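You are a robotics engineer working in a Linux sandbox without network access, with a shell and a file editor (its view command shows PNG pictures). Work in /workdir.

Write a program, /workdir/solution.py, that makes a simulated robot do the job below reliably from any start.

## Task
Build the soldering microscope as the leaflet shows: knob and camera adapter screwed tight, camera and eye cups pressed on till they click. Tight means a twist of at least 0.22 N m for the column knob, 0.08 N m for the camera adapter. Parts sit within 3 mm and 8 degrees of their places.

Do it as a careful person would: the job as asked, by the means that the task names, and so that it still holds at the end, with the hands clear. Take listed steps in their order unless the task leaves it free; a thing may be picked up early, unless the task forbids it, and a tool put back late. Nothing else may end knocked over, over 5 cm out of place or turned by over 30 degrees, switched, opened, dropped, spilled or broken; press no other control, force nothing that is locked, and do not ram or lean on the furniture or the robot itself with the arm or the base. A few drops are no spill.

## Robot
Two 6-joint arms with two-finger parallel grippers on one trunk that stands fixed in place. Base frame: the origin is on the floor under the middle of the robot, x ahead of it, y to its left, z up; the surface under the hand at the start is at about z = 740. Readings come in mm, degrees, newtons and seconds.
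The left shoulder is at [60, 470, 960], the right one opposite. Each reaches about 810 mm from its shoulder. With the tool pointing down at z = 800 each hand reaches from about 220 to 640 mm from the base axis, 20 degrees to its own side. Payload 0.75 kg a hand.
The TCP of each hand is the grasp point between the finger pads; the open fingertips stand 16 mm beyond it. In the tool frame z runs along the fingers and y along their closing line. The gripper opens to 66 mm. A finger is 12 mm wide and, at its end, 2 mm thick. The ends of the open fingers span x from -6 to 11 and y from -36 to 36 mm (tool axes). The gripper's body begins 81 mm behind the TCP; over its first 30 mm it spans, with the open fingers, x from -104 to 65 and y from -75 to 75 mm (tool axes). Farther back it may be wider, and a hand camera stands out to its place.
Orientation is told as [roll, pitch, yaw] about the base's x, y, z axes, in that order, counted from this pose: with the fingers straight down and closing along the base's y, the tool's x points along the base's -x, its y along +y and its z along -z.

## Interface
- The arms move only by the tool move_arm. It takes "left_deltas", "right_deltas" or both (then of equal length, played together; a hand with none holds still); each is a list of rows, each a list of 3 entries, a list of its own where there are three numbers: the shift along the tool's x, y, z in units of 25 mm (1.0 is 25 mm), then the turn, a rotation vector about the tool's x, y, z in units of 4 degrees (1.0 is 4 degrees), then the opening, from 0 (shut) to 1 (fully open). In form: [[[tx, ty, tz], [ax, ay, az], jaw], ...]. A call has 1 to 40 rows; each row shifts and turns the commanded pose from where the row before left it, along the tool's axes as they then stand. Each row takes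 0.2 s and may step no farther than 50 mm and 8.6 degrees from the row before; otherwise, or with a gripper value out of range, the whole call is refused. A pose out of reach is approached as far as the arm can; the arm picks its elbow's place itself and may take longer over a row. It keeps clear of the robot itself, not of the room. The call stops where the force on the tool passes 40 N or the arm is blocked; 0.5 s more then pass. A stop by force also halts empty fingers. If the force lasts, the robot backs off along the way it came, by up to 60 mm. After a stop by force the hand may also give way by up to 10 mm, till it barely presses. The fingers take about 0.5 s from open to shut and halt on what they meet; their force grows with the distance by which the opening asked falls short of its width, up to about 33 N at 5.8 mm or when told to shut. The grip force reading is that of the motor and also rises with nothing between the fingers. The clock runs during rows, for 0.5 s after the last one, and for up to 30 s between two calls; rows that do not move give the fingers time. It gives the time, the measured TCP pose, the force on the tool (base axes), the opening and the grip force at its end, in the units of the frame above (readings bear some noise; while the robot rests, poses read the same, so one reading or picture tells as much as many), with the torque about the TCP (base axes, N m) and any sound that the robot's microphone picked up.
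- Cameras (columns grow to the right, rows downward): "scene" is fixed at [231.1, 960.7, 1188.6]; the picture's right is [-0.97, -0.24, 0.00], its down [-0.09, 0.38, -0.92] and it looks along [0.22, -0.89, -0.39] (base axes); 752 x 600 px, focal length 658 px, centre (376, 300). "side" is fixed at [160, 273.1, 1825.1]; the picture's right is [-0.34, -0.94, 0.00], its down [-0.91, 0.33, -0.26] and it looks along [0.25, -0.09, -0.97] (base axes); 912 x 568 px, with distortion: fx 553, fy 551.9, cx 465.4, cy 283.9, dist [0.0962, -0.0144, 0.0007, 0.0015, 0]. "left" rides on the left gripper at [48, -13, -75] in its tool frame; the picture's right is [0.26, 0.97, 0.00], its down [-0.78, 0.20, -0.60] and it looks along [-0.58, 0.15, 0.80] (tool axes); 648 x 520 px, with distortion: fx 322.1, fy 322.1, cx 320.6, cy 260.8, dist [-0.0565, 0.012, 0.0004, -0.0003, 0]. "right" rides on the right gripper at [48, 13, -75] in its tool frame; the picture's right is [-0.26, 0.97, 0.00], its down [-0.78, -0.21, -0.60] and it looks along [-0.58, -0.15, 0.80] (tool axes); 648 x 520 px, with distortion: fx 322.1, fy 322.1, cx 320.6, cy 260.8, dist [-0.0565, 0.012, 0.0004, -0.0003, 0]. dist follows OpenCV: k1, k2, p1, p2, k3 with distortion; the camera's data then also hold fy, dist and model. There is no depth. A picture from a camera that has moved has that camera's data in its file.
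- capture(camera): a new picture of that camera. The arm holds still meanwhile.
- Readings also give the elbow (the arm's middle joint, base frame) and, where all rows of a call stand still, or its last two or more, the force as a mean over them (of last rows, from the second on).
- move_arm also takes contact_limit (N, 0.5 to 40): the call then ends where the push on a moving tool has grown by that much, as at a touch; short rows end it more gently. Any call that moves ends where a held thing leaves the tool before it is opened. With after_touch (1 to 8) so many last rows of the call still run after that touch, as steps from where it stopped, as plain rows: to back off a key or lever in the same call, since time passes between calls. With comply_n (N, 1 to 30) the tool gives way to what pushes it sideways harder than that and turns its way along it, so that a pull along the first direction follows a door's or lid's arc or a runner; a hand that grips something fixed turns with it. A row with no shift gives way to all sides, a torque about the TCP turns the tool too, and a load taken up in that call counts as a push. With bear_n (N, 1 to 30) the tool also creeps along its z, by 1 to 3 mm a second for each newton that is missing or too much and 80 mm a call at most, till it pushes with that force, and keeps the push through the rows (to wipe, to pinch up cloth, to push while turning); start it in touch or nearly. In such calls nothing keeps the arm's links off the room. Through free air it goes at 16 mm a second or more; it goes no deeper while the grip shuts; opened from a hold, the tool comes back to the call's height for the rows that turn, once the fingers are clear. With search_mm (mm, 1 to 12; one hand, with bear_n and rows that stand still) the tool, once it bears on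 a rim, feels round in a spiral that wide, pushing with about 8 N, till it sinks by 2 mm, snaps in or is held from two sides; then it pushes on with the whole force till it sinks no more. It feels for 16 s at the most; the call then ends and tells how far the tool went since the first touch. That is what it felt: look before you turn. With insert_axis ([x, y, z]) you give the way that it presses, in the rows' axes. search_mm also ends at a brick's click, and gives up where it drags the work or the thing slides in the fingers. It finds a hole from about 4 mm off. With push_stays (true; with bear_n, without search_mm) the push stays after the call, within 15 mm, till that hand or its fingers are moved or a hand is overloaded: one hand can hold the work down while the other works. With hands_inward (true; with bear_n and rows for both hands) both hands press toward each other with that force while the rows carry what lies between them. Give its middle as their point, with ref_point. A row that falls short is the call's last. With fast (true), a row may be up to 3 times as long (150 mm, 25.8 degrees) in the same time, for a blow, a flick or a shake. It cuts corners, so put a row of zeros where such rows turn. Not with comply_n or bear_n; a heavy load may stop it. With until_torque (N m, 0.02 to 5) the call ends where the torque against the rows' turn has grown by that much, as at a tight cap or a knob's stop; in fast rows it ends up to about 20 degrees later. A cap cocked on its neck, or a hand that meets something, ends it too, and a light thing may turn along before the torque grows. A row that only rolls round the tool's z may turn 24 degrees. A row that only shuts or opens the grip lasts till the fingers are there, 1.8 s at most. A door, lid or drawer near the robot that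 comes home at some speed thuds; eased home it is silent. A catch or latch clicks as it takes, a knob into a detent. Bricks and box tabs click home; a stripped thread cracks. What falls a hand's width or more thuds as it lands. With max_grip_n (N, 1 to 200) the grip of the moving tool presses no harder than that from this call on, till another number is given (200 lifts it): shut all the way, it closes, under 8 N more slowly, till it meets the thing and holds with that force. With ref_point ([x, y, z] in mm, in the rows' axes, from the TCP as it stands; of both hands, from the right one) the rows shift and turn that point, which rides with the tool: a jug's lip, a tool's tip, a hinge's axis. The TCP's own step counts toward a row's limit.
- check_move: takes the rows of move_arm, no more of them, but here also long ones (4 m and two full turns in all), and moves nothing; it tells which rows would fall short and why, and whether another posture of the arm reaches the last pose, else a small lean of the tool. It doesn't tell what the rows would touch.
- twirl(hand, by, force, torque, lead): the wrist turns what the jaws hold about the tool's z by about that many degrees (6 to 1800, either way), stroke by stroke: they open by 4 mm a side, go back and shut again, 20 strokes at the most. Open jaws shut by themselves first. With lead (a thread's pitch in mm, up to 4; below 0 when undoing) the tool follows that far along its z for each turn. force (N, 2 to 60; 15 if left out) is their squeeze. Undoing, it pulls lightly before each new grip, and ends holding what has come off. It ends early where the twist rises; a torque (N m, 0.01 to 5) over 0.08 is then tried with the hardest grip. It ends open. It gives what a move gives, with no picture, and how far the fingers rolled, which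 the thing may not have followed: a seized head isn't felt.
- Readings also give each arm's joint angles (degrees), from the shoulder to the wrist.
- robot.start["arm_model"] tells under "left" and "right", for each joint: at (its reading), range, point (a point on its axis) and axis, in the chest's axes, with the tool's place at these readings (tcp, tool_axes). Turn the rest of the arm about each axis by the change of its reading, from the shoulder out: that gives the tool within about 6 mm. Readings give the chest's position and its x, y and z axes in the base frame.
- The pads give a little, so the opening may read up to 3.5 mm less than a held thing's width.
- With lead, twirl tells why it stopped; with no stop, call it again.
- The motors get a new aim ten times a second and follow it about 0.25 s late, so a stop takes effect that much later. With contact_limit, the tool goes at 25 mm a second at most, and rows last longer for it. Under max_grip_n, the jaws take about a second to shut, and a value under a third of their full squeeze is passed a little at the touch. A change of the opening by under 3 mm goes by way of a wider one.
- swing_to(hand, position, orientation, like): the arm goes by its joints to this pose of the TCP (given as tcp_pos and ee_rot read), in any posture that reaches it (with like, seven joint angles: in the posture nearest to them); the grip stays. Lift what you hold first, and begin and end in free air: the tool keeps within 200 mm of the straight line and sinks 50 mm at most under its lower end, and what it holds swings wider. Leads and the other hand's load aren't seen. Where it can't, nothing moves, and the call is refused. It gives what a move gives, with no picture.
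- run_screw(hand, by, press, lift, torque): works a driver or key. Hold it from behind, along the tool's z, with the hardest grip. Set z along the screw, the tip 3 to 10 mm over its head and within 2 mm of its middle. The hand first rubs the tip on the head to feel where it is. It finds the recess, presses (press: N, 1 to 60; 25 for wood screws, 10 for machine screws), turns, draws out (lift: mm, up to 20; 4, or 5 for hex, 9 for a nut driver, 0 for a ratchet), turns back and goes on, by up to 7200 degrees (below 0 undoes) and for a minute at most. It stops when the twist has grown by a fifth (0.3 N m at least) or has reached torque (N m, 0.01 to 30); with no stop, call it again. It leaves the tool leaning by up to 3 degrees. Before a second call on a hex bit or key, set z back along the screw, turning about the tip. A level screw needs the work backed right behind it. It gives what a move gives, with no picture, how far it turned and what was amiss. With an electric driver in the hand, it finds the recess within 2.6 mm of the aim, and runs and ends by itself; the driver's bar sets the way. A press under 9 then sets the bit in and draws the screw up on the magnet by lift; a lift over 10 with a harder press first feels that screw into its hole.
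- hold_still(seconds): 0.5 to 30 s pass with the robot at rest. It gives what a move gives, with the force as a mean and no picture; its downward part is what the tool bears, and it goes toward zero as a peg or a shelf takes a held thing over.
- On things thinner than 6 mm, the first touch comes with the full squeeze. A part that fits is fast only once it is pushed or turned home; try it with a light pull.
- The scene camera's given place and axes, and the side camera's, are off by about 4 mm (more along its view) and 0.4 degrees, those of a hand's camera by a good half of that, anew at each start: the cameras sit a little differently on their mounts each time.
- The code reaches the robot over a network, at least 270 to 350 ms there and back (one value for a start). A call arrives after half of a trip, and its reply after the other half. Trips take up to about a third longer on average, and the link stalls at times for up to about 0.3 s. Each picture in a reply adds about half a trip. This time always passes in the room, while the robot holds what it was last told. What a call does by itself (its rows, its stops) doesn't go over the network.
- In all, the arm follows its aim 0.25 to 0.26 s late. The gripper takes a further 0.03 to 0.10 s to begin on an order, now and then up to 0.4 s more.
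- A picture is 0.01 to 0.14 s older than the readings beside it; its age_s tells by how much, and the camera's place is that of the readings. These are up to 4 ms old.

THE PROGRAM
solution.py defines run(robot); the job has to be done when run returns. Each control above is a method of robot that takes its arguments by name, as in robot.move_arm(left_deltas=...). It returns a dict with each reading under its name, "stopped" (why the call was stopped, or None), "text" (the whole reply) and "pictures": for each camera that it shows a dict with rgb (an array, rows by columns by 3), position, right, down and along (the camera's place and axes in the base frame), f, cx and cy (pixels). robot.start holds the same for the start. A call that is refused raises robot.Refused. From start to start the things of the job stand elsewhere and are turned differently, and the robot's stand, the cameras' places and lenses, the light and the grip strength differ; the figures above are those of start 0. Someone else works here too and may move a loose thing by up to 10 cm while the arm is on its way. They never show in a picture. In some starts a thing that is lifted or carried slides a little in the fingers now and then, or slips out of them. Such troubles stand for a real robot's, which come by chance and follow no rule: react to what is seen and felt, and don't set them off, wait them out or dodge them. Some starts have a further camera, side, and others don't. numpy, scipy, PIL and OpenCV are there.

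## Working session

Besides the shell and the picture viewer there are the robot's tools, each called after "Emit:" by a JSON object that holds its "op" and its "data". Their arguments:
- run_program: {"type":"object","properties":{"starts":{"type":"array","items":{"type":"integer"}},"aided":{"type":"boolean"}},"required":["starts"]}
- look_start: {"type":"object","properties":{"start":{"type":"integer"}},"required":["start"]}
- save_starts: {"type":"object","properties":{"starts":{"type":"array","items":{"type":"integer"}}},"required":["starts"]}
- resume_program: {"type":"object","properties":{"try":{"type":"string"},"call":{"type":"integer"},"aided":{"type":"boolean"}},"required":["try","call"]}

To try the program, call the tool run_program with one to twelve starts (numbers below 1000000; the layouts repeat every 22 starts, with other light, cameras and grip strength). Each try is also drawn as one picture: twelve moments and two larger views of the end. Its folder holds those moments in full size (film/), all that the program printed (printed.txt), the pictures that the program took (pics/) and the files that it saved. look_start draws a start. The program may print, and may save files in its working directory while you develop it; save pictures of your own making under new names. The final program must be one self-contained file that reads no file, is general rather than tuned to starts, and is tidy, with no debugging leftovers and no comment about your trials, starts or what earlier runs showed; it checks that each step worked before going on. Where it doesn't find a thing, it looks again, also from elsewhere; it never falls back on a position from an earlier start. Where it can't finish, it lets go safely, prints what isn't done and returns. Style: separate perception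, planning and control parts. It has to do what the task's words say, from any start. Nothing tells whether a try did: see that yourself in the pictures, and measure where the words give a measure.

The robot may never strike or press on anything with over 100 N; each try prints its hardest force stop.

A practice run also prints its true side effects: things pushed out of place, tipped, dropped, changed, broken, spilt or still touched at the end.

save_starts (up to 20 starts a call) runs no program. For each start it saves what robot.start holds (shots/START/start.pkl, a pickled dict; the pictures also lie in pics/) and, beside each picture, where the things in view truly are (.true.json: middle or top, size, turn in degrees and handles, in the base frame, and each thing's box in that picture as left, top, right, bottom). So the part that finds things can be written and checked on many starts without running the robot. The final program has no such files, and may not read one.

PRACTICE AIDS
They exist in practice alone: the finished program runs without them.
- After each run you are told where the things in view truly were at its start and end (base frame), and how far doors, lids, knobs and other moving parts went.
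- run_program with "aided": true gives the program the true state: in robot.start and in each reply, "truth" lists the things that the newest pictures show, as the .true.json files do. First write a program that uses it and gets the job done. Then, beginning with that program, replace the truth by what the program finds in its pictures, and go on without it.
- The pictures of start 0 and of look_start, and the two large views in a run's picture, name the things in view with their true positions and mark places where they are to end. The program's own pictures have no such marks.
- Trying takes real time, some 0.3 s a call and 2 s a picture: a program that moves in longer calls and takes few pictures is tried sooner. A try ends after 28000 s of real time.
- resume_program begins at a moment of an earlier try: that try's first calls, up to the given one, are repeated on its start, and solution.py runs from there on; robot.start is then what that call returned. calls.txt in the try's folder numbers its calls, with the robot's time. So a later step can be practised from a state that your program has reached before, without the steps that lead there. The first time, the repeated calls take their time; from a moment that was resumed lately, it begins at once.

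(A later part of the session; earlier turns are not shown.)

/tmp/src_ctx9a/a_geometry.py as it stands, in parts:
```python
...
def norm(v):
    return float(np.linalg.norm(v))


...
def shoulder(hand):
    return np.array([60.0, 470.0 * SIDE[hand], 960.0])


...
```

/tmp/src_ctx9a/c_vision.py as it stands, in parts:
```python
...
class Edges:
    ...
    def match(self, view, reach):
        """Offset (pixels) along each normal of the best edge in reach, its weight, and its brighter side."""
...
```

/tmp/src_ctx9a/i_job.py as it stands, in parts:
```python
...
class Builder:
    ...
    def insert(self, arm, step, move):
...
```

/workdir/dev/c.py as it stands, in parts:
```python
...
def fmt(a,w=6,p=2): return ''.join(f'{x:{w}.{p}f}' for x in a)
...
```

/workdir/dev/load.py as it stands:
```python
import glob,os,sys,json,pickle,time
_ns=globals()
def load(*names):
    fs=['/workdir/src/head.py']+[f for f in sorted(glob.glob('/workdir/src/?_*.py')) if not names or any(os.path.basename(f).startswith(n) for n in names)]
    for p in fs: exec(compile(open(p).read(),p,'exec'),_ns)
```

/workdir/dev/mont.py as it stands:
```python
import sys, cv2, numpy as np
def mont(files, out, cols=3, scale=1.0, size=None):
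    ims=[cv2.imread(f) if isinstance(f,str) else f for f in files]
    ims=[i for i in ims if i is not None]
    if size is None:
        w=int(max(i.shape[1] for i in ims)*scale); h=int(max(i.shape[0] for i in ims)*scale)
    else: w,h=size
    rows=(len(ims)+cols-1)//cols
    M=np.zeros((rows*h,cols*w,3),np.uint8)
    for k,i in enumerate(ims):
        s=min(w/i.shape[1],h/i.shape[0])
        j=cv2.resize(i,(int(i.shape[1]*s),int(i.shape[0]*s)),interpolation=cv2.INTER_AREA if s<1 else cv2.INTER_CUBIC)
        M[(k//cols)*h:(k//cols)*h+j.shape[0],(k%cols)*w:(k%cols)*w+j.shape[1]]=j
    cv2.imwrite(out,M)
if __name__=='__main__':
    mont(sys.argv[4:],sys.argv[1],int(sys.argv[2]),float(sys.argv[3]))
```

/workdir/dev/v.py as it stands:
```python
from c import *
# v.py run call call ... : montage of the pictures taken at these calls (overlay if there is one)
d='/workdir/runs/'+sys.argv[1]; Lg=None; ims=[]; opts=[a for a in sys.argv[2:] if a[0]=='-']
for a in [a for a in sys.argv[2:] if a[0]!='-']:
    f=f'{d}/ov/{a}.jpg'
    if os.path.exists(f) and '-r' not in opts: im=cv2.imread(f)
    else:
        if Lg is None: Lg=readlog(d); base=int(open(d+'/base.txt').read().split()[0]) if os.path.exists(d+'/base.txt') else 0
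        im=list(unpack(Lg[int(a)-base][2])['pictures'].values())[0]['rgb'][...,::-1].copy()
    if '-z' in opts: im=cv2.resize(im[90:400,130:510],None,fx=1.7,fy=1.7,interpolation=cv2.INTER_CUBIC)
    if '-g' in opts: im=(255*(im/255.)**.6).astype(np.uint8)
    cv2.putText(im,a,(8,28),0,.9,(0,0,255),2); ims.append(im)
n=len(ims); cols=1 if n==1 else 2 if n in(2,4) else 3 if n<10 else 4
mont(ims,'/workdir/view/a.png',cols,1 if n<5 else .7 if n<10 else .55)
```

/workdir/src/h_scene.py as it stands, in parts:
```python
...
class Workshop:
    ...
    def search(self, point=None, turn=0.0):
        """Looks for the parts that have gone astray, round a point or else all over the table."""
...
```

```bash
cd /workdir && cat > dev/st.py <<'E'
import sys,re,glob,collections
# st.py RUNPREFIX : compact trace of every fitting
for f in sorted(sum([glob.glob(f'/workdir/runs/{a}_start*/notes.txt') for a in sys.argv[1].split(',')],[])):
    run=f.split('/')[-2].split('start')[1]; cur=None; out=[]
    for l in open(f):
        w=l.split()
        if len(w)<2: continue
        if w[1]=='==':
            m=re.match(r'\d+ == (.*) (left|right) (True|False) (\S+) (\S+)',l); out.append([m[1],f'{run}@{w[0]} {m[2][0]}{"" if m[3]=="True" else "~"} w{float(m[4]):.0f} a{float(m[5]):.0f}:'])
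        elif not out: continue
        elif w[1]=='in':
            v=[float(x) for x in re.search(r'\((.*?)\)',l)[1].split()]; n=sum(x*x for x in v)**.5
            if n>2.5: out[-1].append(f'IN{n:.0f}')
        elif w[1] in('try','look','slid','stuck','pressed','touch','left','press'):
            m=re.search(r'\((\S+) (\S+) (\S+)\) h (\S+) \((\S+) (\S+) (\S+)\) F \((\S+) (\S+) (\S+)\)',l); v=[float(x) for x in m.groups()]
            if w[1]=='try': out[-1].append(f't{-v[2]:.1f}/{(v[0]**2+v[1]**2)**.5:.1f}')
            elif w[1] in('look','touch'): out[-1].append(f'{"L" if w[1]=="look" else "T"}{-v[2]:.1f}/{(v[0]**2+v[1]**2)**.5:.1f}')
            else: out[-1].append(dict(slid='s',stuck='STUCK',pressed='p',left='=',press='P')[w[1]]+f'{v[3]:.0f}'+('!' if 'heard' in l else ''))
        elif w[1]=='SLIP': out[-1].append('slip')
        elif w[1]=='SETBACK': out[-1].append('<'+' '.join(w[-3:])[:25]+'>')
    for o in out:
        if len(sys.argv)<3 or any(k in o[0] for k in sys.argv[2:]): print(o[0][:10].ljust(10),' '.join(o[1:]))
E
python dev/st.py 029 | grep -v "~ w[0-9]* a[0-9]*:$" | sort -s -k1,2 | cut -c1-220
```

```text
camera     10@681 r w44 a60: L-2.7/0.8 T4.3/0.4 L4.9/0.4 P-0! L5.8/0.2 P-0
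camera     18@623 r w44 a40: <where it was>
camera     18@634 r w44 a30: L-5.1/0.4 T1.1/0.4 L1.1/0.1 P1 L4.7/0.3 P0! L5.8/0.2 P-0 L5.9/0.4 P-0 L6.0/0.4 P-1 L6.0/0.4 P-4 slip L5.8/0.6 P-32 <from the fingers>
camera     5@658 r w44 a60: L-5.1/0.6 T1.6/0.6 L1.0/1.0 P1 L5.4/0.0 P-0! L6.1/0.5 P-0 L6.1/0.4 P-1 L6.1/0.5 P-0 L6.0/0.4 P-0 slip L5.6/1.7 P-17 L23.1/10.8 <from the fingers>
camera     8@271 r w44 a3: L-3.8/0.6 T1.1/1.0 L1.2/1.2 P-0! L6.3/0.8 P0 L6.6/0.7 P-0 L6.6/0.8 P-2 L6.6/1.0 P-2 slip L6.7/1.2 P-3 L6.9/1.6 P-18 slip L6.9/1.1 P-21 <from the fingers> <has been found> <has been found>
camera     9@244 r w44 a30: L-0.6/0.4 T0.9/0.9 L0.8/0.9 P2 L4.4/0.9 P0! L5.7/0.7 P0 L5.6/0.6 P1 L5.6/0.4 P0 slip L5.6/0.5 P-1 L5.7/0.5 P-40 <from the fingers> <has been found> <has been found>
camera ada 10@591 r w31 a50: L-11.4/0.2 T-3.2/1.0 L-3.2/1.0 =1 =1
camera ada 14@652 r w31 a50: L2.3/0.1 T-1.4/0.6 L-1.6/0.6
camera ada 15@656 l w31 a40: slip L-5.1/0.7 T2.1/1.6 L1.5/4.9
camera ada 17@784 r w31 a40: L-3.4/0.2 T1.7/0.7 L1.8/0.3
camera ada 18@555 r w31 a40: L-6.6/0.9 T0.6/0.4 L0.8/0.6 =1 =1
camera ada 5@570 r w31 a50: L-3.9/0.5 T2.0/0.7 L2.0/0.1 =1 =0
camera ada 7@231 r w31 a40: L-2.2/0.8 T-0.2/0.4 L-0.3/0.4 =-0 =0 =-0 <in its place> <has been found>
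camera ada 7@417 r w31 a50: <where it was>
camera ada 8@193 r w31 a1: L-5.1/0.8 T1.1/0.6 L1.4/0.4 =2
camera ada 9@171 r w31 a40: L-5.8/0.3 T-0.4/0.8 L-0.4/0.9 =0 =1 =1
column kno 10@432 l w40 a60: <where it was>
column kno 10@443 l w40 a60: L-4.5/0.5 T0.8/0.5 L0.7/0.2 =-1
column kno 14@466 l w40 a60: L-3.9/0.6 T-0.2/0.3 L-0.2/0.3 =0
column kno 15@429 l w40 a60: L-1.7/0.5 T0.2/0.6 L0.3/0.4 =-0
column kno 17@640 r w40 a50: L-4.0/0.1 T-0.1/0.1 L-0.1/0.4 =0
column kno 18@422 r w40 a40: L-6.1/0.2 T-0.6/0.6 L-0.4/1.1 =-0
column kno 5@420 l w40 a50: L-3.1/0.7 T0.3/0.7 L0.1/0.2 =0
column kno 6@485 r w40 a50: L-0.3/0.1 T-1.6/0.7 L-1.7/0.8 =0
column was 10@378 r w37 a60: t-1.7/1.6 t-0.1/1.0 L-0.6/5.2 t-2.1/2.9 t-0.2/1.4 t-0.1/1.4 L0.2/5.1 t1.2/1.5 L1.4/0.6 =-0
column was 14@365 r w37 a60: <the column washer>
column was 14@376 r w37 a60: <where it was>
column was 14@386 r~ w37 a30: <from the fingers>
column was 14@421 l w37 a50: t1.1/1.4 L1.0/1.3 =1
column was 15@365 r w37 a60: slip t-7.3/2.5 t-7.1/1.9 L-7.2/2.7 t-6.9/4.6 t-5.8/2.8 t-6.5/4.2 slip L-6.6/13.1 t-1.9/6.7 t-2.2/4.7 t-2.0/0.9 L-2.0/1.0 t-2.0/1.6 t-2.4/1.3 t-2.6/0.7 L-2.3/0.5 s5 p4 p5 =0
column was 17@612 r w37 a50: t-0.4/0.2 L-0.5/0.2 =0
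column was 18@391 r w37 a40: t0.7/1.8 t1.1/1.3 slip L1.0/1.7 t2.0/1.5 L1.7/1.4 =-0
column was 5@382 l w37 a50: t0.1/1.3 t0.5/1.3 L0.3/1.1 t0.6/1.1 t0.5/1.0 t0.5/1.7 L0.4/1.5 t0.5/1.8 t0.3/0.3 L0.5/0.5 =0
column was 6@444 r w37 a40: t-0.0/1.9 t-0.1/1.1 L-0.4/1.3 t-0.2/2.1 t-0.3/0.4 slip L-0.3/0.9 t-0.8/0.6 L-0.9/0.9 t-0.7/0.2 L-1.0/0.4 p4 p4 =0
eye cup    9@497 r w34 a42: L-4.0/0.1 T1.8/1.4 L2.6/0.6 P1 L3.6/0.4 P1! L4.3/0.1 P0 L4.4/0.1 P0 L4.4/0.1 P0 L4.4/0.1 P0 L4.6/0.1 P-0 L4.6/0.1 P-56 L61.4/59.7 <does not click> slip <eye cup down> <eye cup down>
eyepiece   7@427 r w30 a42: slip t7.2/3.2 L6.9/3.6 s1 p-4 =-0 =-0 =0 <in its place>
eyepiece   7@472 l w30 a32: t4.1/1.6 L4.0/1.5 s2 p-7 =0 =0 =-0 <in its place>
eyepiece   7@574 r w30 a84: IN24 IN25 <round the eyepiece>
eyepiece   7@641 l w30 a107: IN8 IN5 IN3 t5.0/0.6 L3.9/2.0 s1 p-11 =-1 =-0 =-0 <in its place>
eyepiece   7@687 r w30 a68: <where it was>
eyepiece   7@756 l w30 a91: IN10 IN3 IN5 <round the eyepiece>
eyepiece   8@448 r w30 a50: t5.1/1.0 L3.2/3.0 s12 STUCK11 s-0 =-0 =0 =0 <in its place>
eyepiece   8@555 r w30 a98: t4.6/0.2 L4.1/0.3 s0 =0 =0 =-1 <in its place>
eyepiece   8@598 r w30 a90: t5.1/0.4 L5.0/0.5 s0 p-7 =0! =0 =0 <in its place>
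eyepiece   8@701 r w30 a41: t4.9/0.1 L3.7/1.8 s1 p0 p0 =1 =1 =0 <in its place> <has been found>
eyepiece   9@418 r w30 a50: <where it was>
eyepiece   9@431 r w30 a34: t1.1/2.3 t1.2/0.8 L-0.7/3.1 t3.6/1.0 L3.3/0.4 s2 p1 p0 =1
eyepiece   9@466 r w30 a88: t5.3/0.1 L5.8/0.7 s1 p0 =1
focus arm  10@327 l~ w37 a23: IN4 IN3
focus arm  10@347 l w37 a57: t2.6/1.1 L2.5/0.5 s24 s5 s3 p-0 =0
focus arm  14@336 l w37 a57: t6.0/0.5 L5.8/0.4 s21 s1 p0 =0
focus arm  15@334 l w37 a57: t3.8/0.2 L4.0/0.2 s25 s8 s4 p-0 =1
focus arm  17@399 l~ w37 a23: IN4 IN4 IN3
focus arm  17@419 r w37 a47: <the measured one> <the measured one> slip
focus arm  17@442 r w37 a47: t2.6/0.8 L2.5/0.6 s42 STUCK52 s44 STUCK46 s44 STUCK48 =0 =-0 =0 <in its place>
focus arm  17@570 r w37 a67: t2.1/2.5 t3.6/0.6 L3.0/0.3 s29 STUCK29 s10 s6 STUCK4 s6 STUCK4 =-0
focus arm  18@341 l~ w37 a23: IN4 IN3
focus arm  18@360 r w37 a37: t2.2/1.1 t4.6/0.9 L4.0/0.7 s23 s3 p0 =1
focus arm  19@372 l~ w37 a23: IN7 IN4 IN4 <the focus arm>
focus arm  19@402 r w37 a37: t1.7/0.8 t2.2/0.8 L1.9/0.8 s36 slip STUCK50 s44 STUCK51 s46 slip STUCK51 =0 =0 =0 <in its place> <can take it> <can take it>
focus arm  4@386 r w37 a57: <the measured one> slip slip <where it was>
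focus arm  4@419 l~ w37 a23: IN3 IN3
focus arm  4@438 r w37 a47: <the measured one> <no free way>
focus arm  5@330 l w37 a57: t3.3/0.7 L4.0/0.6 s24 s4 s1 p-0 =1
focus arm  6@385 l~ w37 a23: IN7 IN6 IN4 <the focus arm>
focus arm  6@413 r w37 a37: t5.7/0.4 L5.6/0.1 s24 s5 s1 p-0 =1
focus arm  7@58 l w37 a47: t0.9/3.1 t0.6/2.8 L0.2/3.0 t0.5/1.2 t1.8/2.6 t0.3/1.9 L0.3/1.9 t0.7/0.4 t0.6/1.5 t0.5/1.8 L0.7/1.7 t4.0/0.6 L4.1/0.7 s74 STUCK80 s66 STUCK68 s53 s40 STUCK41 =-0
focus arm  8@58 l~ w37 a23: IN3 IN3 IN4 <the focus arm>
focus arm  8@70 l~ w37 a23: IN3
focus arm  8@88 r w37 a27: t5.3/0.3 L5.3/0.1 s69 s51 s32 s13 s2 p-0 =0
focus arm  9@58 l w37 a57: IN5 t5.7/0.5 L5.8/0.7 s68 s49 s31 s12 s4 p-0 =0
guard lens 10@246 r w56 a52: t4.2/0.4 L4.4/0.6 s4 p-0 =0
guard lens 14@255 r w56 a61: t1.7/1.5 t8.2/2.8 L8.2/0.6 p-0 =0
guard lens 15@242 r w56 a42: t2.4/1.9 L1.9/0.9 s2 p-1 =-0
guard lens 17@333 r w56 a21: IN3 t3.7/0.4 L3.8/0.3 s4 p-0 =1
guard lens 18@278 r w56 a50: t4.6/0.9 L4.6/0.3 s1 p-0 =1
guard lens 19@309 r w56 a10: t4.8/0.3 L4.8/0.0 s2 p-1 =-0
guard lens 4@307 r w56 a52: t6.0/0.9 L6.2/0.2 p-1 =1
guard lens 5@263 r w56 a41: t1.4/2.6 t4.5/0.5 L4.7/0.8 s3 p-1 =0
guard lens 6@324 r w56 a12: t5.7/0.8 L5.6/0.4 s-0 =1
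prism head 10@558 r w30 a64: t2.9/1.9 L3.4/3.7 t7.4/2.0 L8.6/2.2 =-2 =0
prism head 14@623 r w30 a55: slip t4.4/0.9 L4.0/0.7 s0 p0 =0
prism head 15@603 r w30 a64: slip t-2.4/0.4 t-2.6/0.4 L-2.2/0.2 t-1.4/0.2 t-3.0/1.7 t2.6/0.6 L2.7/0.9 s5 p0 p0 =-0
prism head 17@752 r w30 a21: IN4 t6.4/0.9 L6.3/1.2 p0 p0 =1
prism head 18@524 r w58 a10: t3.6/0.8 L3.5/0.8 s2 p1 p1 =0
prism head 5@534 r w30 a64: slip t-0.0/0.1 t1.9/0.1 L1.8/0.6 s8 STUCK12 s5 p-0 =-0
prism head 6@587 r w30 a46: slip t4.2/1.3 L4.0/1.2 s2 p-1 =-0 =-1 =-0 <not sit right>
prism head 6@624 r w58 a88: t0.2/0.5 t0.2/0.8 L-0.0/1.0 t-0.2/0.1 t-0.2/0.2 t-0.2/0.4 L-0.0/0.4 t0.3/0.8 t0.4/1.4 t0.5/1.5 L0.3/1.2 t0.0/0.1 t-0.1/1.3 t0.0/1.2 L-0.1/1.3 t-0.1/0.7 t-0.4/0.9 t-0.0/1.4 L0.1/1.4 <not go in>
prism head 6@679 r w58 a88: t1.2/0.4 t1.1/0.9 L0.6/1.0 t0.8/0.5 t0.6/0.7 t0.7/0.5 L0.4/0.2 t0.5/0.6 t0.4/1.6 t0.3/0.7 L0.4/0.4 t0.6/0.9 t0.4/0.5 t0.3/1.0 L0.1/0.8 t0.0/1.1 t0.2/1.0 t0.3/0.7 L0.2/0.5 <not go in>
prism head 6@733 r w58 a88: t1.5/0.2 t1.2/0.7 L0.8/0.6 t0.7/0.9 t1.0/0.1 t1.0/0.2 L0.3/0.4 t0.3/0.5
prism head 7@146 r w30 a51: t0.4/0.9 t-0.5/1.1 L-0.7/1.2 t-1.7/1.6 t-0.7/0.9 t-1.6/0.3 L-1.7/0.3 t-0.8/1.5 t-0.9/0.8 t-1.9/0.2 L-1.7/0.1 t-0.2/0.6 t-2.5/2.1 t-2.4/1.7 L-2.1/1.7 t-0.5/2.0 t-1.8/1.0 t-0.5/0.6 L-0.9/0.5 <no
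prism head 7@202 r w30 a22: t2.8/0.8 L3.1/0.2 s5 p0 p-0 =0
prism head 8@153 r w58 a1: IN21 IN21 <the prism head>
prism head 8@164 r w58 a1: t5.0/0.5 L4.8/0.2 p0 =1
prism head 9@125 r w30 a42: <from the fingers>
prism head 9@144 r w30 a47: t4.9/0.5 L5.3/0.9 p-0 =1
ring light 10@212 l w40 a50: t7.2/1.0 L7.2/0.5 s69 s51 s35 s16 s1 p1 p0 =1
ring light 14@222 l w40 a50: t4.8/1.1 L4.8/0.6 s68 s50 s31 s14 s3 p-1 =0
ring light 15@208 l w40 a50: t6.8/1.1 L6.8/0.6 s68 s50 s32 s13 s4 p1 p1 =1
ring light 17@298 r w40 a50: t4.7/0.3 L4.8/0.4 s71 s51 s33 s14 s2 p0 =1
ring light 18@244 r w40 a50: t4.8/0.1 L5.1/0.6 s67 s48 s28 s10 s1 p0 =1
ring light 19@275 r w40 a50: t4.7/0.9 L4.6/0.9 s68 s49 s30 s9 s3 p0 =1
ring light 4@274 r w40 a50: slip t5.5/0.1 L5.4/0.3 s70 s52 s35 s18 s4 p-0 =0
ring light 5@229 l w40 a50: t6.8/0.3 L7.0/0.5 s68 s49 s31 s12 s4 p0 p0 =1
ring light 6@290 r w40 a50: t3.9/0.6 L4.0/0.7 s71 s54 s37 s19 s3 p0 p0 =1
spacer sle 10@295 l w36 a50: t3.9/0.3 L3.8/0.5 s47 s28 s10 s2 p-0 =-0
spacer sle 14@284 r w36 a60: t4.9/0.2 L4.9/0.5 s45 s25 s6 s1 p0 p0 =0
spacer sle 15@271 r w36 a60: t-0.0/1.2 t1.2/0.9 L1.2/1.2 t-0.1/1.0 t4.4/1.1 L4.2/0.9 s51 STUCK53 s37 s22 s5 s6 STUCK7 s2 p1 p1 =1
spacer sle 17@364 r w36 a50: t1.2/1.4 t4.6/0.2 L4.4/0.5 s47 s29 s13 s6 p1 p1 =1
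spacer sle 18@308 r w36 a50: t3.9/0.1 L4.0/0.3 s46 s26 s8 s2 p0 =1
spacer sle 19@339 r w36 a40: t4.0/0.4 L4.0/0.3 s46 s24 s5 s0 p0 =1
spacer sle 4@335 r w36 a50: t1.7/0.8 t3.6/0.4 L3.8/0.5 s49 s33 s16 s4 p0 =1
spacer sle 5@294 r w36 a60: t5.1/0.4 L5.2/0.3 s47 s32 s18 STUCK14 s4 p0 p0 =1
spacer sle 6@352 r w36 a40: t10.1/0.4 L10.0/0.5 s39 s18 s2 p1 p1 =2
spot lamp  10@147 r w26 a40: t1.0/0.6 t1.5/0.1 L1.1/0.2 t4.7/0.6 L4.9/0.8 s1 p-0 =-0
spot lamp  10@182 l w26 a10: slip t5.8/0.9 L5.9/0.7 s2 p0 =0
spot lamp  14@160 l w18 a40: t1.1/2.1 t4.4/0.7 L4.6/0.4 s2 p-0 =0
spot lamp  14@191 l w26 a30: t5.2/0.6 L5.5/0.6 s1 p-0 =0
spot lamp  15@148 r w26 a30: t5.0/0.8 L5.1/0.6 s2 p-0 =0
spot lamp  15@178 l w26 a40: t3.4/0.6 L3.5/0.5 s2 p-0 =0
spot lamp  17@213 r w26 a40: t-1.2/3.8 t4.1/0.6 L4.1/0.6 s3 p0 =0
spot lamp  17@246 l w26 a40: t1.5/0.4 t5.4/0.6 L5.4/0.8 s1 p0 =0
spot lamp  18@143 r w26 a30: t1.5/1.2 t4.7/0.8 L4.8/0.6 s0 p-0 =0
spot lamp  18@194 l w26 a40: t0.7/1.0 t0.7/0.9 L0.6/0.7 t4.2/0.4 L4.5/0.2 s2 p-0 =0
spot lamp  19@180 r w26 a40: t4.7/0.3 L4.7/0.2 s1 p0 =0
spot lamp  19@229 l w26 a40: t5.7/0.1 L5.4/0.3 s0 =0
spot lamp  4@195 r w26 a10: slip t6.4/0.7 L6.2/0.5 s1 p-0 =0
spot lamp  4@225 r w18 a40: slip t0.9/1.8 t3.0/0.3 L2.9/0.2 s2 p-0 =-0
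spot lamp  5@146 r w26 a30: t0.6/1.3 t3.3/0.6 L3.5/0.6 s2 p-0 =0
spot lamp  5@178 r~ w18 a50: slip
spot lamp  5@197 l w26 a40: slip t1.1/0.7 t4.9/0.8 L4.8/0.7 s2 p-0 =0
spot lamp  6@210 r w26 a10: slip t5.3/0.5 L5.4/0.4 s1 p0 =0
spot lamp  6@240 r w26 a20: slip t1.5/0.9 t5.2/0.2 L5.1/0.2 s0 p-0 =0
stage clip 10@85 l w16 a40: slip t1.0/1.1 t3.8/0.3 L3.5/0.2 s2 p0 p0 =0
stage clip 10@118 l w16 a30: t4.4/0.5 L4.2/0.5 p-0 =0
stage clip 14@86 l w16 a40: t-1.0/2.6 t0.5/1.1 L0.3/0.9 t-0.0/1.2 t-0.3/1.6 t0.4/0.4 L1.0/0.3 t-0.2/1.1 t0.3/0.5 t0.8/0.1 L0.3/0.3 t1.2/0.5 t1.5/0.3 t2.6/0.4 L2.8/0.1 s5 p0 =0
stage clip 14@131 l w16 a40: t3.8/0.3 slip L4.3/0.7 p-1 =1
stage clip 15@86 l w16 a40: t5.5/0.5 L5.4/0.6 p0 =1
stage clip 15@115 l w16 a30: t0.6/1.0 t0.7/1.0 L0.5/0.7 t4.0/0.7 L4.0/0.4 s0 p0 =1
stage clip 17@155 r w16 a50: t5.5/0.4 L5.5/0.4 p0 =0
stage clip 17@184 l w16 a40: t5.1/0.7 L5.6/0.8 p-0 =-0
stage clip 18@84 r w16 a20: t0.9/0.5 t1.2/0.3 L3.8/1.3 s2 p-3 =0
stage clip 18@114 l w16 a40: t5.0/0.6 L5.3/0.8 p-0 =0
stage clip 19@103 r w16 a20: t0.6/0.9 t5.1/0.8 L5.1/0.7 p-1 =0
stage clip 19@149 r w16 a30: t-0.1/1.6 t3.2/0.1 L3.2/0.2 s3 p-0 =0
stage clip 4@121 r w16 a40: slip t4.7/0.5 L4.8/0.4 p0 =0
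stage clip 4@168 l w16 a50: t5.2/0.4 L5.1/0.0 p0 =1
stage clip 5@87 l w16 a40: t1.5/0.7 t5.5/0.5 L5.1/0.5 p-0 =0
stage clip 5@117 l w16 a40: t0.1/1.6 t4.9/0.1 L5.1/0.4 p0 =0
stage clip 6@136 r w16 a20: t4.2/0.9 L4.3/0.6 p-1 =0
stage clip 6@182 r w16 a20: t5.5/0.4 L5.6/0.2 p-0 =1
stage plat 10@58 l w56 a30: t3.4/0.7 L3.1/0.7 =0
stage plat 14@58 l w56 a30: t1.3/1.7 t3.1/0.8 L2.7/0.8 =0
stage plat 15@58 l w56 a30: t3.5/0.4 L3.3/0.6 =0
stage plat 17@58 l w56 a50: t1.8/0.9 t1.8/0.9 L1.7/0.9 t1.6/0.4 t1.1/0.6 t0.4/0.2 L0.4/1.0 t-0.2/2.3 t-0.1/0.5 t-0.3/0.0 L0.0/1.0 t-2.0/0.6 t-3.3/0.6 t-3.1/0.1 slip L-2.6/0.8 <reach that far> slip
stage plat 17@127 r w56 a40: t1.0/2.1 t2.1/0.4 L1.9/0.4 =0
stage plat 18@58 r w56 a40: t2.2/0.7 L2.1/0.5 =0
stage plat 19@75 r w56 a40: t2.0/0.9 t3.6/0.9 L3.6/0.9 =0
stage plat 4@75 r w56 a40: t1.9/1.0 t2.2/0.4 L2.3/0.6 =0
stage plat 5@58 l w56 a30: t1.3/1.3 t2.7/0.4 L2.1/0.4 =0
stage plat 6@76 r w56 a30: <where it was>
stage plat 6@108 r w56 a30: t0.8/2.0 t1.6/0.4 L3.3/0.6 =0
zoom body  10@525 r w58 a81:
zoom body  10@528 r w58 a70: t0.4/3.1 t4.7/0.6 L5.2/0.3 s8 s3 p-0 =0
zoom body  14@590 r w58 a61: t4.3/1.1 L4.6/0.5 s8 s3 p1 p0 =1
zoom body  15@571 r w58 a51: t1.6/1.6 t6.2/0.5 L6.2/1.2 s8 s4 p-0 =0
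zoom body  17@722 r w58 a50: t2.2/0.6 t3.9/0.4 L4.2/0.6 s9 s1 p0 =1
zoom body  18@489 r w58 a30: t0.6/2.0 t1.6/0.8 L1.3/0.4 t1.6/0.9 t4.7/0.4 L5.0/2.0 s7 s2 p-0 =1
zoom body  5@504 r w58 a50: t5.9/0.9 L6.0/0.6 s4 p0 =1
zoom body  6@556 r w58 a50: t4.6/0.6 L4.9/0.1 s8 s2 p0 =1
zoom body  7@112 r w58 a51: t0.9/1.7 t1.9/1.0 L2.6/0.9 s11 s5 p4 p4 =1
zoom body  8@121 r w58 a20: slip t5.8/0.1 L5.9/0.3 s6 s1 p1 p0 =1
zoom body  9@93 r w58 a31: t5.3/0.9 L4.8/0.5 s8 s2 p1 p1 =1
```

```bash
cd /workdir && cat > dev/ex.py <<'E'
from c import *
# ex.py RUNPREFIX: extracts the logs without pictures
for d in sorted(glob.glob(f'/workdir/runs/{sys.argv[1]}_start*')):
    out=[]
    with open(d+'/log.pk','rb') as f:
        while True:
            try: (n,k),r=pickle.load(f)
            except EOFError: break
            r={a:b for a,b in r.items() if a not in('pictures','arm_model')}; out.append((n,k,r))
    pickle.dump(out,open(d+'/lite.pk','wb'))
E
python dev/ex.py 029; cat > /tmp/a.py <<'E'
import sys; sys.path.insert(0,'/workdir/dev')
from c import *
import re
rows=[]
for d in sorted(glob.glob('/workdir/runs/029_start*')):
    Lg=pickle.load(open(d+'/lite.pk','rb')); kind=None
    for l in open(d+'/notes.txt'):
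        w=l.split()
        if len(w)>2 and w[1]=='==': kind=w[2]+w[3][:3]
        if len(w)>2 and w[1]=='held':
            i=int(w[0])-1; n,k,r=Lg[i]; h='left' if 'left_deltas' in k else 'right'; r0=Lg[i-1][2]
            p0,p=np.array(r0[h+'_tcp_pos']),np.array(r[h+'_tcp_pos']); q=np.delete(r0[h+'_joint angles'],2)
            rows.append((norm((p0-shoulder(h))[:2]),d[-7:],i,kind,h[0],q,p-p0,np.array(r[h+'_wrist_force'])))
for r in sorted(rows,key=lambda r:-r[0])[:45]: print(f'{r[0]:.0f}',r[1],r[2],r[3].ljust(12),r[4],fmt(r[5],5,0),'d',fmt(r[6],6,1),'F',fmt(r[7],6,1))
E
python /tmp/a.py
```

```text
738 start10 536 zoombod      r    25   66   48   75   22  -74 d   -5.2  -0.4  28.6 F   11.1   5.0  -9.5
736 start17 428 focusarm     r    57   70   35    4   29   -9 d   -3.6  -8.2   3.7 F   13.7  22.9 -15.7
731 _start4 447 focusarm     r    55   69   37    9   29  -10 d   -6.4  -7.5   1.1 F   11.9  16.1 -15.0
724 start17 580 focusarm     r    65   68   50  -94   32  108 d   -1.7  -7.1  24.3 F    4.5  10.1 -10.2
722 _start4 395 focusarm     r    62   69   43  -59   33   75 d   -3.7  -5.4  21.9 F    5.9  11.0  -9.9
718 _start6 174 stagecli     l    26   66   49   36   19  -44 d   -2.2   1.0  39.7 F    9.9  -3.2  -4.9
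716 start17 730 zoombod      r    17   63   48  -42   29   52 d   -5.2  -1.8  29.3 F    3.3   0.8  -7.1
715 _start4 316 guardlen     r    16   68   45   47   28  -58 d   -2.9  -0.4  38.1 F   11.2   2.3  -6.6
708 start17 309 ringlig      r    59   65   50  -53   29   67 d   -0.4  -2.9  38.7 F    6.6  11.1  -6.0
702 _start4 84 stagepla     r    56   65   46    6   30   -7 d   -1.9  -0.6  39.8 F    0.7   1.2  -4.4
699 _start4 283 ringlig      r    57   64   51  -49   30   66 d   -2.7  -3.1  34.8 F    5.3  10.9  -5.4
699 _start5 189 spotlam      r    22   63   54   56   27  -76 d   -2.8  -0.6  41.1 F    9.4   3.7  -5.2
693 start18 66 stagepla     r    63   66   44   25   38  -43 d   -0.3  -2.8  39.5 F    0.3   1.0  -4.0
689 start19 220 spotlam      l    36   64   48   30   35  -51 d    0.6   3.2  41.2 F    1.9  -1.3  -4.6
687 _start7 409 camerarig    r    33   62   53  -35   30   51 d   -1.6  -1.9  41.7 F    3.4   2.0  -4.1
684 _start4 235 spotlam      r    13   60   55   17   28  -22 d   -1.8   0.5  40.9 F    2.4   0.6  -4.9
684 _start4 130 stagecli     r    59   61   53  -19   30   30 d   -1.2  -1.1  41.8 F    2.1   4.0  -4.5
680 start18 254 ringlig      r    50   63   53   56   39  -83 d   -1.4  -2.7  38.3 F    7.8   8.4  -6.1
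679 start14 431 columnwas    l    65   64   54  -59   38   87 d   -0.7   3.8  40.2 F    4.1 -10.0  -4.8
677 start19 285 ringlig      r    51   64   53   53   38  -81 d   -3.5  -3.4  36.2 F    4.0   3.7  -5.8
668 start15 648 cameraada    r    25   61   55  -43   38   68 d   -0.5  -0.7  44.4 F    1.1  -0.3  -3.1
666 _start4 265 ringlig      l    31   57   62   38   28  124 d   -1.7   1.9  39.1 F    1.4  -0.7  -4.5
664 start19 411 focusarm     r    64   58   55  -35   41   52 d   -2.2  -5.5  29.6 F   -0.3   1.3  -8.7
664 start19 84 stagepla     r    72   61   55  -45   41   67 d   -0.2  -1.3  43.2 F    0.8   2.9  -5.7
662 _start6 422 focusarm     r    54   55   59   35   36  -60 d   -3.6  -4.9  30.3 F    0.1   0.2  -9.3
656 start17 136 stagepla     r    64   57   62  -42   33   62 d    0.3  -2.7  43.4 F    0.8   2.2  -4.3
653 start17 164 stagecli     r    75   62   57  -62   48   94 d    0.2  -2.0  42.5 F    3.0   9.9  -5.5
651 start18 185 spotlam      l    33   60   57   46   43  104 d   -2.1   0.3  44.3 F   -0.5   1.5  -4.6
638 _start5 514 zoombod      r    23   56   63   61   48  -98 d   -1.9  -1.0  36.5 F    4.3   2.3  -7.4
638 start15 581 zoombod      r    20   56   64   59   46  -97 d   -3.6  -1.3  36.1 F    1.2   0.7  -7.6
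636 start18 369 focusarm     r    67   52   66  -38   38   58 d   -1.7  -6.3  30.4 F   -1.1   1.3  -8.4
636 _start5 429 columnkno    l    73   56   70  -66   37   99 d   -1.6   3.2  41.2 F    2.0  -5.6  -5.2
636 _start6 281 ringlig      l    44   56   67  -50   36 -100 d   -1.7   2.4  42.3 F   -0.2   0.2  -4.8
632 start10 96 stagecli     l    36   56   65  -51   42   83 d   -1.4   1.6  44.4 F    0.6  -1.1  -4.0
630 _start9 103 zoombod      r    38   51   64  -29   42   47 d   -4.5  -2.3  33.6 F    1.4   2.1  -7.7
620 start18 153 spotlam      r    67   59   54  -34   56 -108 d    0.1  -3.1  42.6 F    0.2   1.5  -4.4
616 _start7 122 zoombod      r    25   50   78   72   36   74 d   -2.8  -0.4  39.3 F    4.4   1.8  -7.3
614 _start6 117 stagepla     r    61   50   73  -27   32   48 d   -0.3  -1.7  42.9 F    1.1   2.1  -4.4
612 start17 289 ringlig      l    36   57   56  -17   53   46 d   -2.7   0.4  41.0 F   -1.0  -0.6  -4.9
601 start10 256 guardlen     r    42   58   64  -61   58  109 d   -3.2  -2.2  40.9 F    6.6   4.7  -4.5
600 _start5 238 ringlig      l     9   50   82   77   38 -108 d   -3.3  -0.4  42.0 F    5.6   0.1  -5.6
599 start14 231 ringlig      l     9   49   83   78   37 -110 d   -3.0   1.3  41.5 F    5.9  -1.6  -6.3
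598 start10 221 ringlig      l    11   51   80   70   40 -103 d   -2.5   0.8  39.5 F    6.5  -2.1  -5.8
598 start19 266 ringlig      l    48   50   80  -59   35  -90 d   -0.8   2.1  42.0 F    0.8  -1.5  -5.7
597 _start8 457 eyepiecerig  r    50   49   78  -54   38  -90 d   -1.3  -1.2  42.3 F   -0.2   0.5  -4.0
```

```bash
cd /workdir && python dev/v.py 029_start19 424 425 428 429
```

```text
(no output)
```

View /workdir/view/a.png

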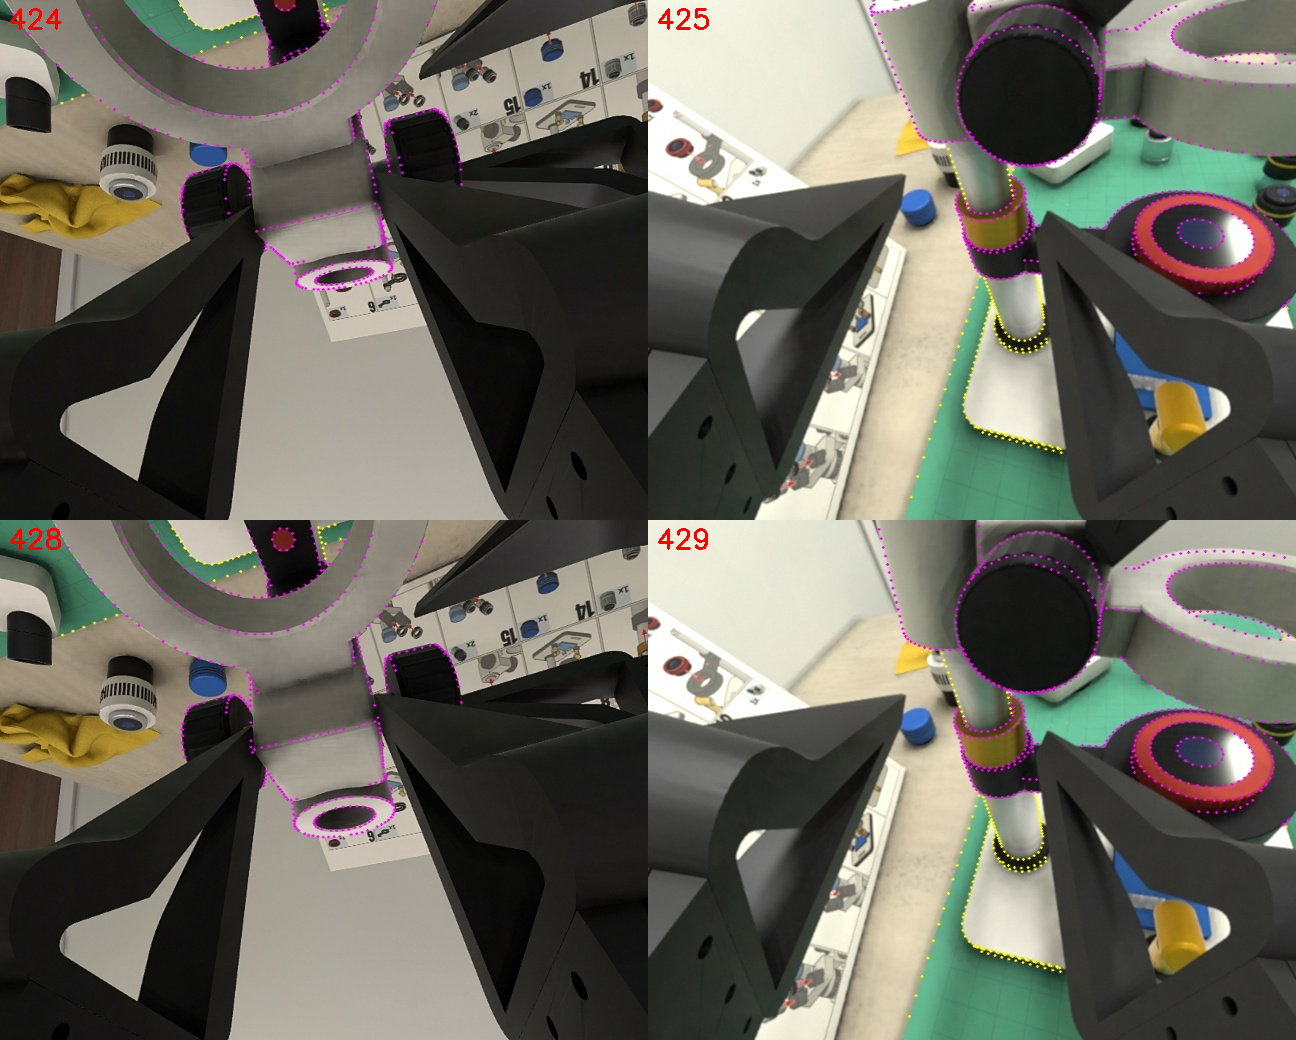

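```bash
cd /workdir && awk '$1>=575 && $1<=668' runs/029_start6/notes.txt | cut -c1-200; python dev/v.py 029_start6 605 606 611 612 643 644
```

```text
576 hover T( -2 -3  0)[247/260 bg 308/354 | 57/96 bg 465/711] (0.3 -0.6 4.8) h 37.0 (-0.4 -0.6 -0.1) F (0.1 1.6 -0.2)  
577 try (0.0 -0.0) (-0.4 -0.4 -4.6) h 27.6 (-0.1 0.0 -0.0) F (-1.0 -0.5 -1.0)  
579 look T( -2 -2  1)[252/260 bg 320/388 | 63/72 bg 474/708] (-0.1 -0.1 -4.9) h 27.3 (0.1 -0.3 -0.0) F (-1.0 -0.5 -1.0)  
580 slid (0.3 0.3 -24.7) h 7.5 (-0.1 -0.0 -0.3) F (-0.2 0.1 -1.8)  
581 slid (0.5 0.2 -30.7) h 1.5 (-0.0 -0.1 -0.1) F (-0.3 0.4 -1.3)  
582 pressed (1.1 0.0 -32.0) h 0.2 (-0.2 -0.4 0.1) F (0.0 2.8 6.9)  
587 left T( -2 -2  0)[250/260 bg 439/517 | 102/140 bg 492/729] ring:6/0 focu:2/0 knob:20/0z965 (0.3 -0.4 -31.4) h 0.8 (-0.2 -0.1 0.1) F (-0.8 -0.9 -2.7)  
587 DONE 11 zoom body
587 == prism head right True 29.6 46.4
591 inspect T( -1 -1  0)[234/260 bg 129/179] camera [ 88 133] eyepiece [0 0] eye cup [0 0]
594 inspect T( -1 -1  0)[160/260 bg 334/390 | 235/260 bg 43/48]
595 in (0.2 -0.4 -1.0) 
596 shut 29.6 29.3
598 SLIP 0.34 0.55 (-5.7 3.2 -1.7 2.7 1.0 -8.3)
598 held T( -0 -2 -0)[155/260 bg 397/445] (-0.7 -0.6 -0.1 0.5 -0.5 0.1)
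601 above T( -2 -2  0)[197/260 bg 159/188] (1.8 -7.0 25.0) h 33.2 (-4.1 -2.8 -1.9) F (0.2 -0.1 0.0)  
605 hover T( -2 -2 -0)[209/260 bg 207/263 | 201/247 bg 488/687] (-2.5 -2.7 6.3) h 14.5 (-1.2 0.8 0.1) F (0.4 2.3 -0.7)  
608 hover T( -2 -3  1)[210/260 bg 215/265 | 207/257 bg 462/672] (-0.4 -0.5 4.6) h 12.8 (0.2 0.0 -0.0) F (1.0 2.2 0.0)  
609 try (0.0 -0.0) (-0.2 -1.3 -4.2) h 4.0 (0.1 -0.1 -0.0) F (1.1 1.0 -0.5)  
611 look T( -2 -3  1)[214/260 bg 251/297 | 200/260 bg 461/628] (-0.3 -1.2 -4.0) h 4.2 (0.0 -0.2 0.2) F (1.1 1.0 -0.5)  
612 slid (-0.7 -1.0 -6.5) h 1.7 (0.1 0.1 0.0) F (-5.2 -5.7 -5.2)  
613 pressed (-0.2 -0.4 -8.8) h -0.6 (0.2 -0.2 -0.5) F (-0.4 1.2 6.1)  
618 left T( -2 -2  0)[220/260 bg 292/336 | 197/260 bg 477/624] ring:6/0 focu:2/0 head:2/0 knob:20/0z965 (-3.0 -2.5 -8.6) h -0.4 (1.0 -0.7 -0.4) F (-0.4 -0.6 -4.0)  
621 left T( -2 -2  0)[237/260 bg 260/345 | 197/260 bg 508/632] ring:6/0 focu:2/0 head:2/0 knob:20/0z965 (-1.7 -5.0 -8.9) h -0.7 (1.5 -0.4 -0.2) F (6.6 3.0 2.2)  
624 left T( -2 -2  0)[188/260 bg 289/361 | 203/260 bg 503/685] ring:6/0 focu:2/0 head:2/0 knob:20/0z965 (-1.6 -4.1 -8.4) h -0.2 (1.6 -0.0 -0.5) F (1.7 0.4 2.0)  
624 found (-1.6 -4.0 -8.5) h -0.3 (1.7 -0.0 -0.6) F (1.7 0.4 2.0)  
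624 SETBACK the prism head does not sit right
624 == prism head right True 58.0 88.4
627 inspect T( -2 -2  0)[238/260 bg 524/563] eyepiece [52 55] camera adapter [18 20] eye cup [41 43]
631 inspect T( -2 -2  0)[235/260 bg 261/346 | 232/260 bg 409/446]
632 in (-0.7 0.8 0.2) 
633 shut 58.0 57.9
635 held T( -2 -3  1)[236/260 bg 110/170] (-0.4 0.0 0.1 0.3 -0.3 -0.0)
637 above T( -2 -2  1)[244/260 bg 143/197] (0.3 -0.4 30.0) h 38.2 (-0.2 0.1 0.1) F (-0.3 -0.5 -7.6)  
641 hover T( -2 -2  1)[240/260 bg 137/190 | 183/260 bg 352/610] (-0.6 0.5 20.3) h 28.5 (0.2 -0.9 0.1) F (0.4 2.0 -0.9)  
644 hover T( -2 -3  1)[236/260 bg 140/199 | 193/260 bg 277/441] (0.4 -0.3 4.4) h 12.6 (-0.1 0.1 -0.1) F (1.4 0.1 -1.4)  
645 try (0.0 -0.0) (0.5 0.1 -0.2) h 8.0 (0.4 0.0 -0.1) F (1.3 0.5 1.8)  
646 try (0.0 0.0) (0.7 0.4 -0.2) h 8.0 (0.3 -0.0 -0.3) F (0.8 1.1 0.8)  
648 look T( -2 -2  0)[240/260 bg 146/193 | 185/260 bg 243/369] (0.9 0.4 0.0) h 8.2 (0.4 0.1 -0.5) F (0.8 1.1 0.8)  
649 try (-0.1 0.0) (-0.1 -0.0 0.2) h 8.4 (0.4 -0.1 -0.1) F (1.1 0.4 1.4)  
650 try (0.2 0.2) (-0.1 0.2 0.2) h 8.4 (0.7 0.0 -0.1) F (0.9 1.6 2.2)  
651 try (-0.2 -0.3) (-0.4 0.2 0.2) h 8.4 (0.6 -0.0 -0.2) F (-0.2 0.7 1.5)  
653 look T( -1 -3  0)[241/260 bg 129/177 | 194/260 bg 241/369] (-0.4 0.1 0.0) h 8.2 (0.5 -0.1 0.0) F (-0.2 0.7 1.5)  
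654 try (-0.2 0.0) (-0.1 0.8 -0.3) h 7.9 (0.4 0.2 -0.2) F (-0.8 0.2 1.2)  
655 try (-0.8 -0.1) (-1.3 -0.5 -0.4) h 7.8 (0.6 0.1 0.0) F (-0.9 1.3 1.1)  
656 try (-0.5 -0.3) (-1.3 -0.8 -0.5) h 7.7 (0.6 0.2 0.0) F (-0.5 -0.4 1.8)  
658 look T( -2 -3  0)[241/260 bg 115/168 | 194/260 bg 242/368] (-1.0 -0.7 -0.3) h 7.9 (0.6 0.2 -0.0) F (-0.5 -0.4 1.8)  
659 try (-0.3 -0.2) (-0.1 0.1 -0.0) h 8.2 (0.4 -0.1 -0.0) F (1.0 0.2 0.2)  
660 try (0.2 0.6) (1.0 0.9 0.1) h 8.3 (0.6 0.1 -0.1) F (0.2 0.4 2.0)  
661 try (-0.1 0.8) (-0.7 1.0 -0.0) h 8.2 (0.7 0.1 -0.1) F (1.4 -0.5 1.3)  
663 look T( -2 -2  0)[239/260 bg 111/162 | 199/260 bg 252/368] (-0.8 1.0 0.1) h 8.3 (0.7 0.1 -0.2) F (1.4 -0.5 1.3)  
664 try (-0.4 0.2) (-0.6 0.4 0.1) h 8.3 (0.6 0.2 0.0) F (-0.2 0.9 1.6)  
665 try (0.7 0.1) (0.8 -0.5 0.4) h 8.6 (0.5 -0.1 -0.2) F (0.2 0.8 1.4)  
666 try (-0.6 -0.7) (-1.4 -0.1 0.0) h 8.2 (0.6 0.1 0.0) F (0.7 1.5 1.0)  
668 look T( -1 -2  0)[241/260 bg 114/167 | 198/260 bg 248/366] (-1.4 -0.2 -0.1) h 8.1 (0.5 0.1 0.1) F (0.7 1.5 1.0)  
668 SETBACK the prism head does not go inTraceback (most recent call last):
  File "/workdir/dev/v.py", line 9, in <module>
    im=list(unpack(Lg[int(a)-base][2])['pictures'].values())[0]['rgb'][...,::-1].copy()
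       ~~~~~~~~~~~~~~~~~~~~~~~~~~~~~~~~~~~~~~~~~~~~~~~~~~~~~^^^
IndexError: list index out of range
```

```bash
cd /workdir && python dev/v.py 029_start6 617 618 620 621 652 653 && python - <<'E'
import pickle
L=pickle.load(open('/workdir/runs/029_start6/lite.pk','rb'))
for i in (587,611,618,624,648,653,663):
    print(i,[(t['name'][:5],t['centre'],t['yaw'],t['tilt']) for t in L[i][2]['truth'] if t['name'][:4] in('zoom','pris','focu')])
print(L[653][2]['truth'][0])
E
```

```text
587 [('focus', [544.0, -112.0, 927.0], -88.0, 0), ('zoom ', [504.0, -114.0, 930.0], -89.0, 0), ('prism', [596.0, -534.0, 776.0], -22.0, 14)]
611 [('focus', [544.0, -112.0, 927.0], -88.0, 0), ('zoom ', [504.0, -114.0, 930.0], -89.0, 0), ('prism', [496.0, -114.0, 997.0], -88.0, 0)]
618 [('focus', [544.0, -112.0, 927.0], -88.0, 0), ('zoom ', [503.0, -114.0, 930.0], -89.0, 0), ('prism', [496.0, -114.0, 993.0], -88.0, 0)]
624 [('focus', [544.0, -112.0, 927.0], -88.0, 0), ('zoom ', [503.0, -114.0, 930.0], -89.0, 0), ('prism', [496.0, -114.0, 993.0], -88.0, 0)]
648 [('focus', [544.0, -112.0, 927.0], -88.0, 0), ('zoom ', [503.0, -114.0, 930.0], -89.0, 0), ('prism', [498.0, -108.0, 1001.0], -89.0, 1)]
653 [('focus', [544.0, -112.0, 927.0], -88.0, 0), ('zoom ', [503.0, -114.0, 930.0], -89.0, 0), ('prism', [496.0, -108.0, 1001.0], -88.0, 1)]
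663 [('focus', [544.0, -112.0, 927.0], -88.0, 0), ('zoom ', [503.0, -114.0, 930.0], -89.0, 0), ('prism', [496.0, -108.0, 1001.0], -88.0, 1)]
{'name': 'blue stage plate', 'centre': [503.0, -110.0, 767.0], 'size': [100.0, 56.0, 9.0], 'yaw': -90.0, 'tilt': 0, 'foot_top_z': [763.0, 772.0]}
```

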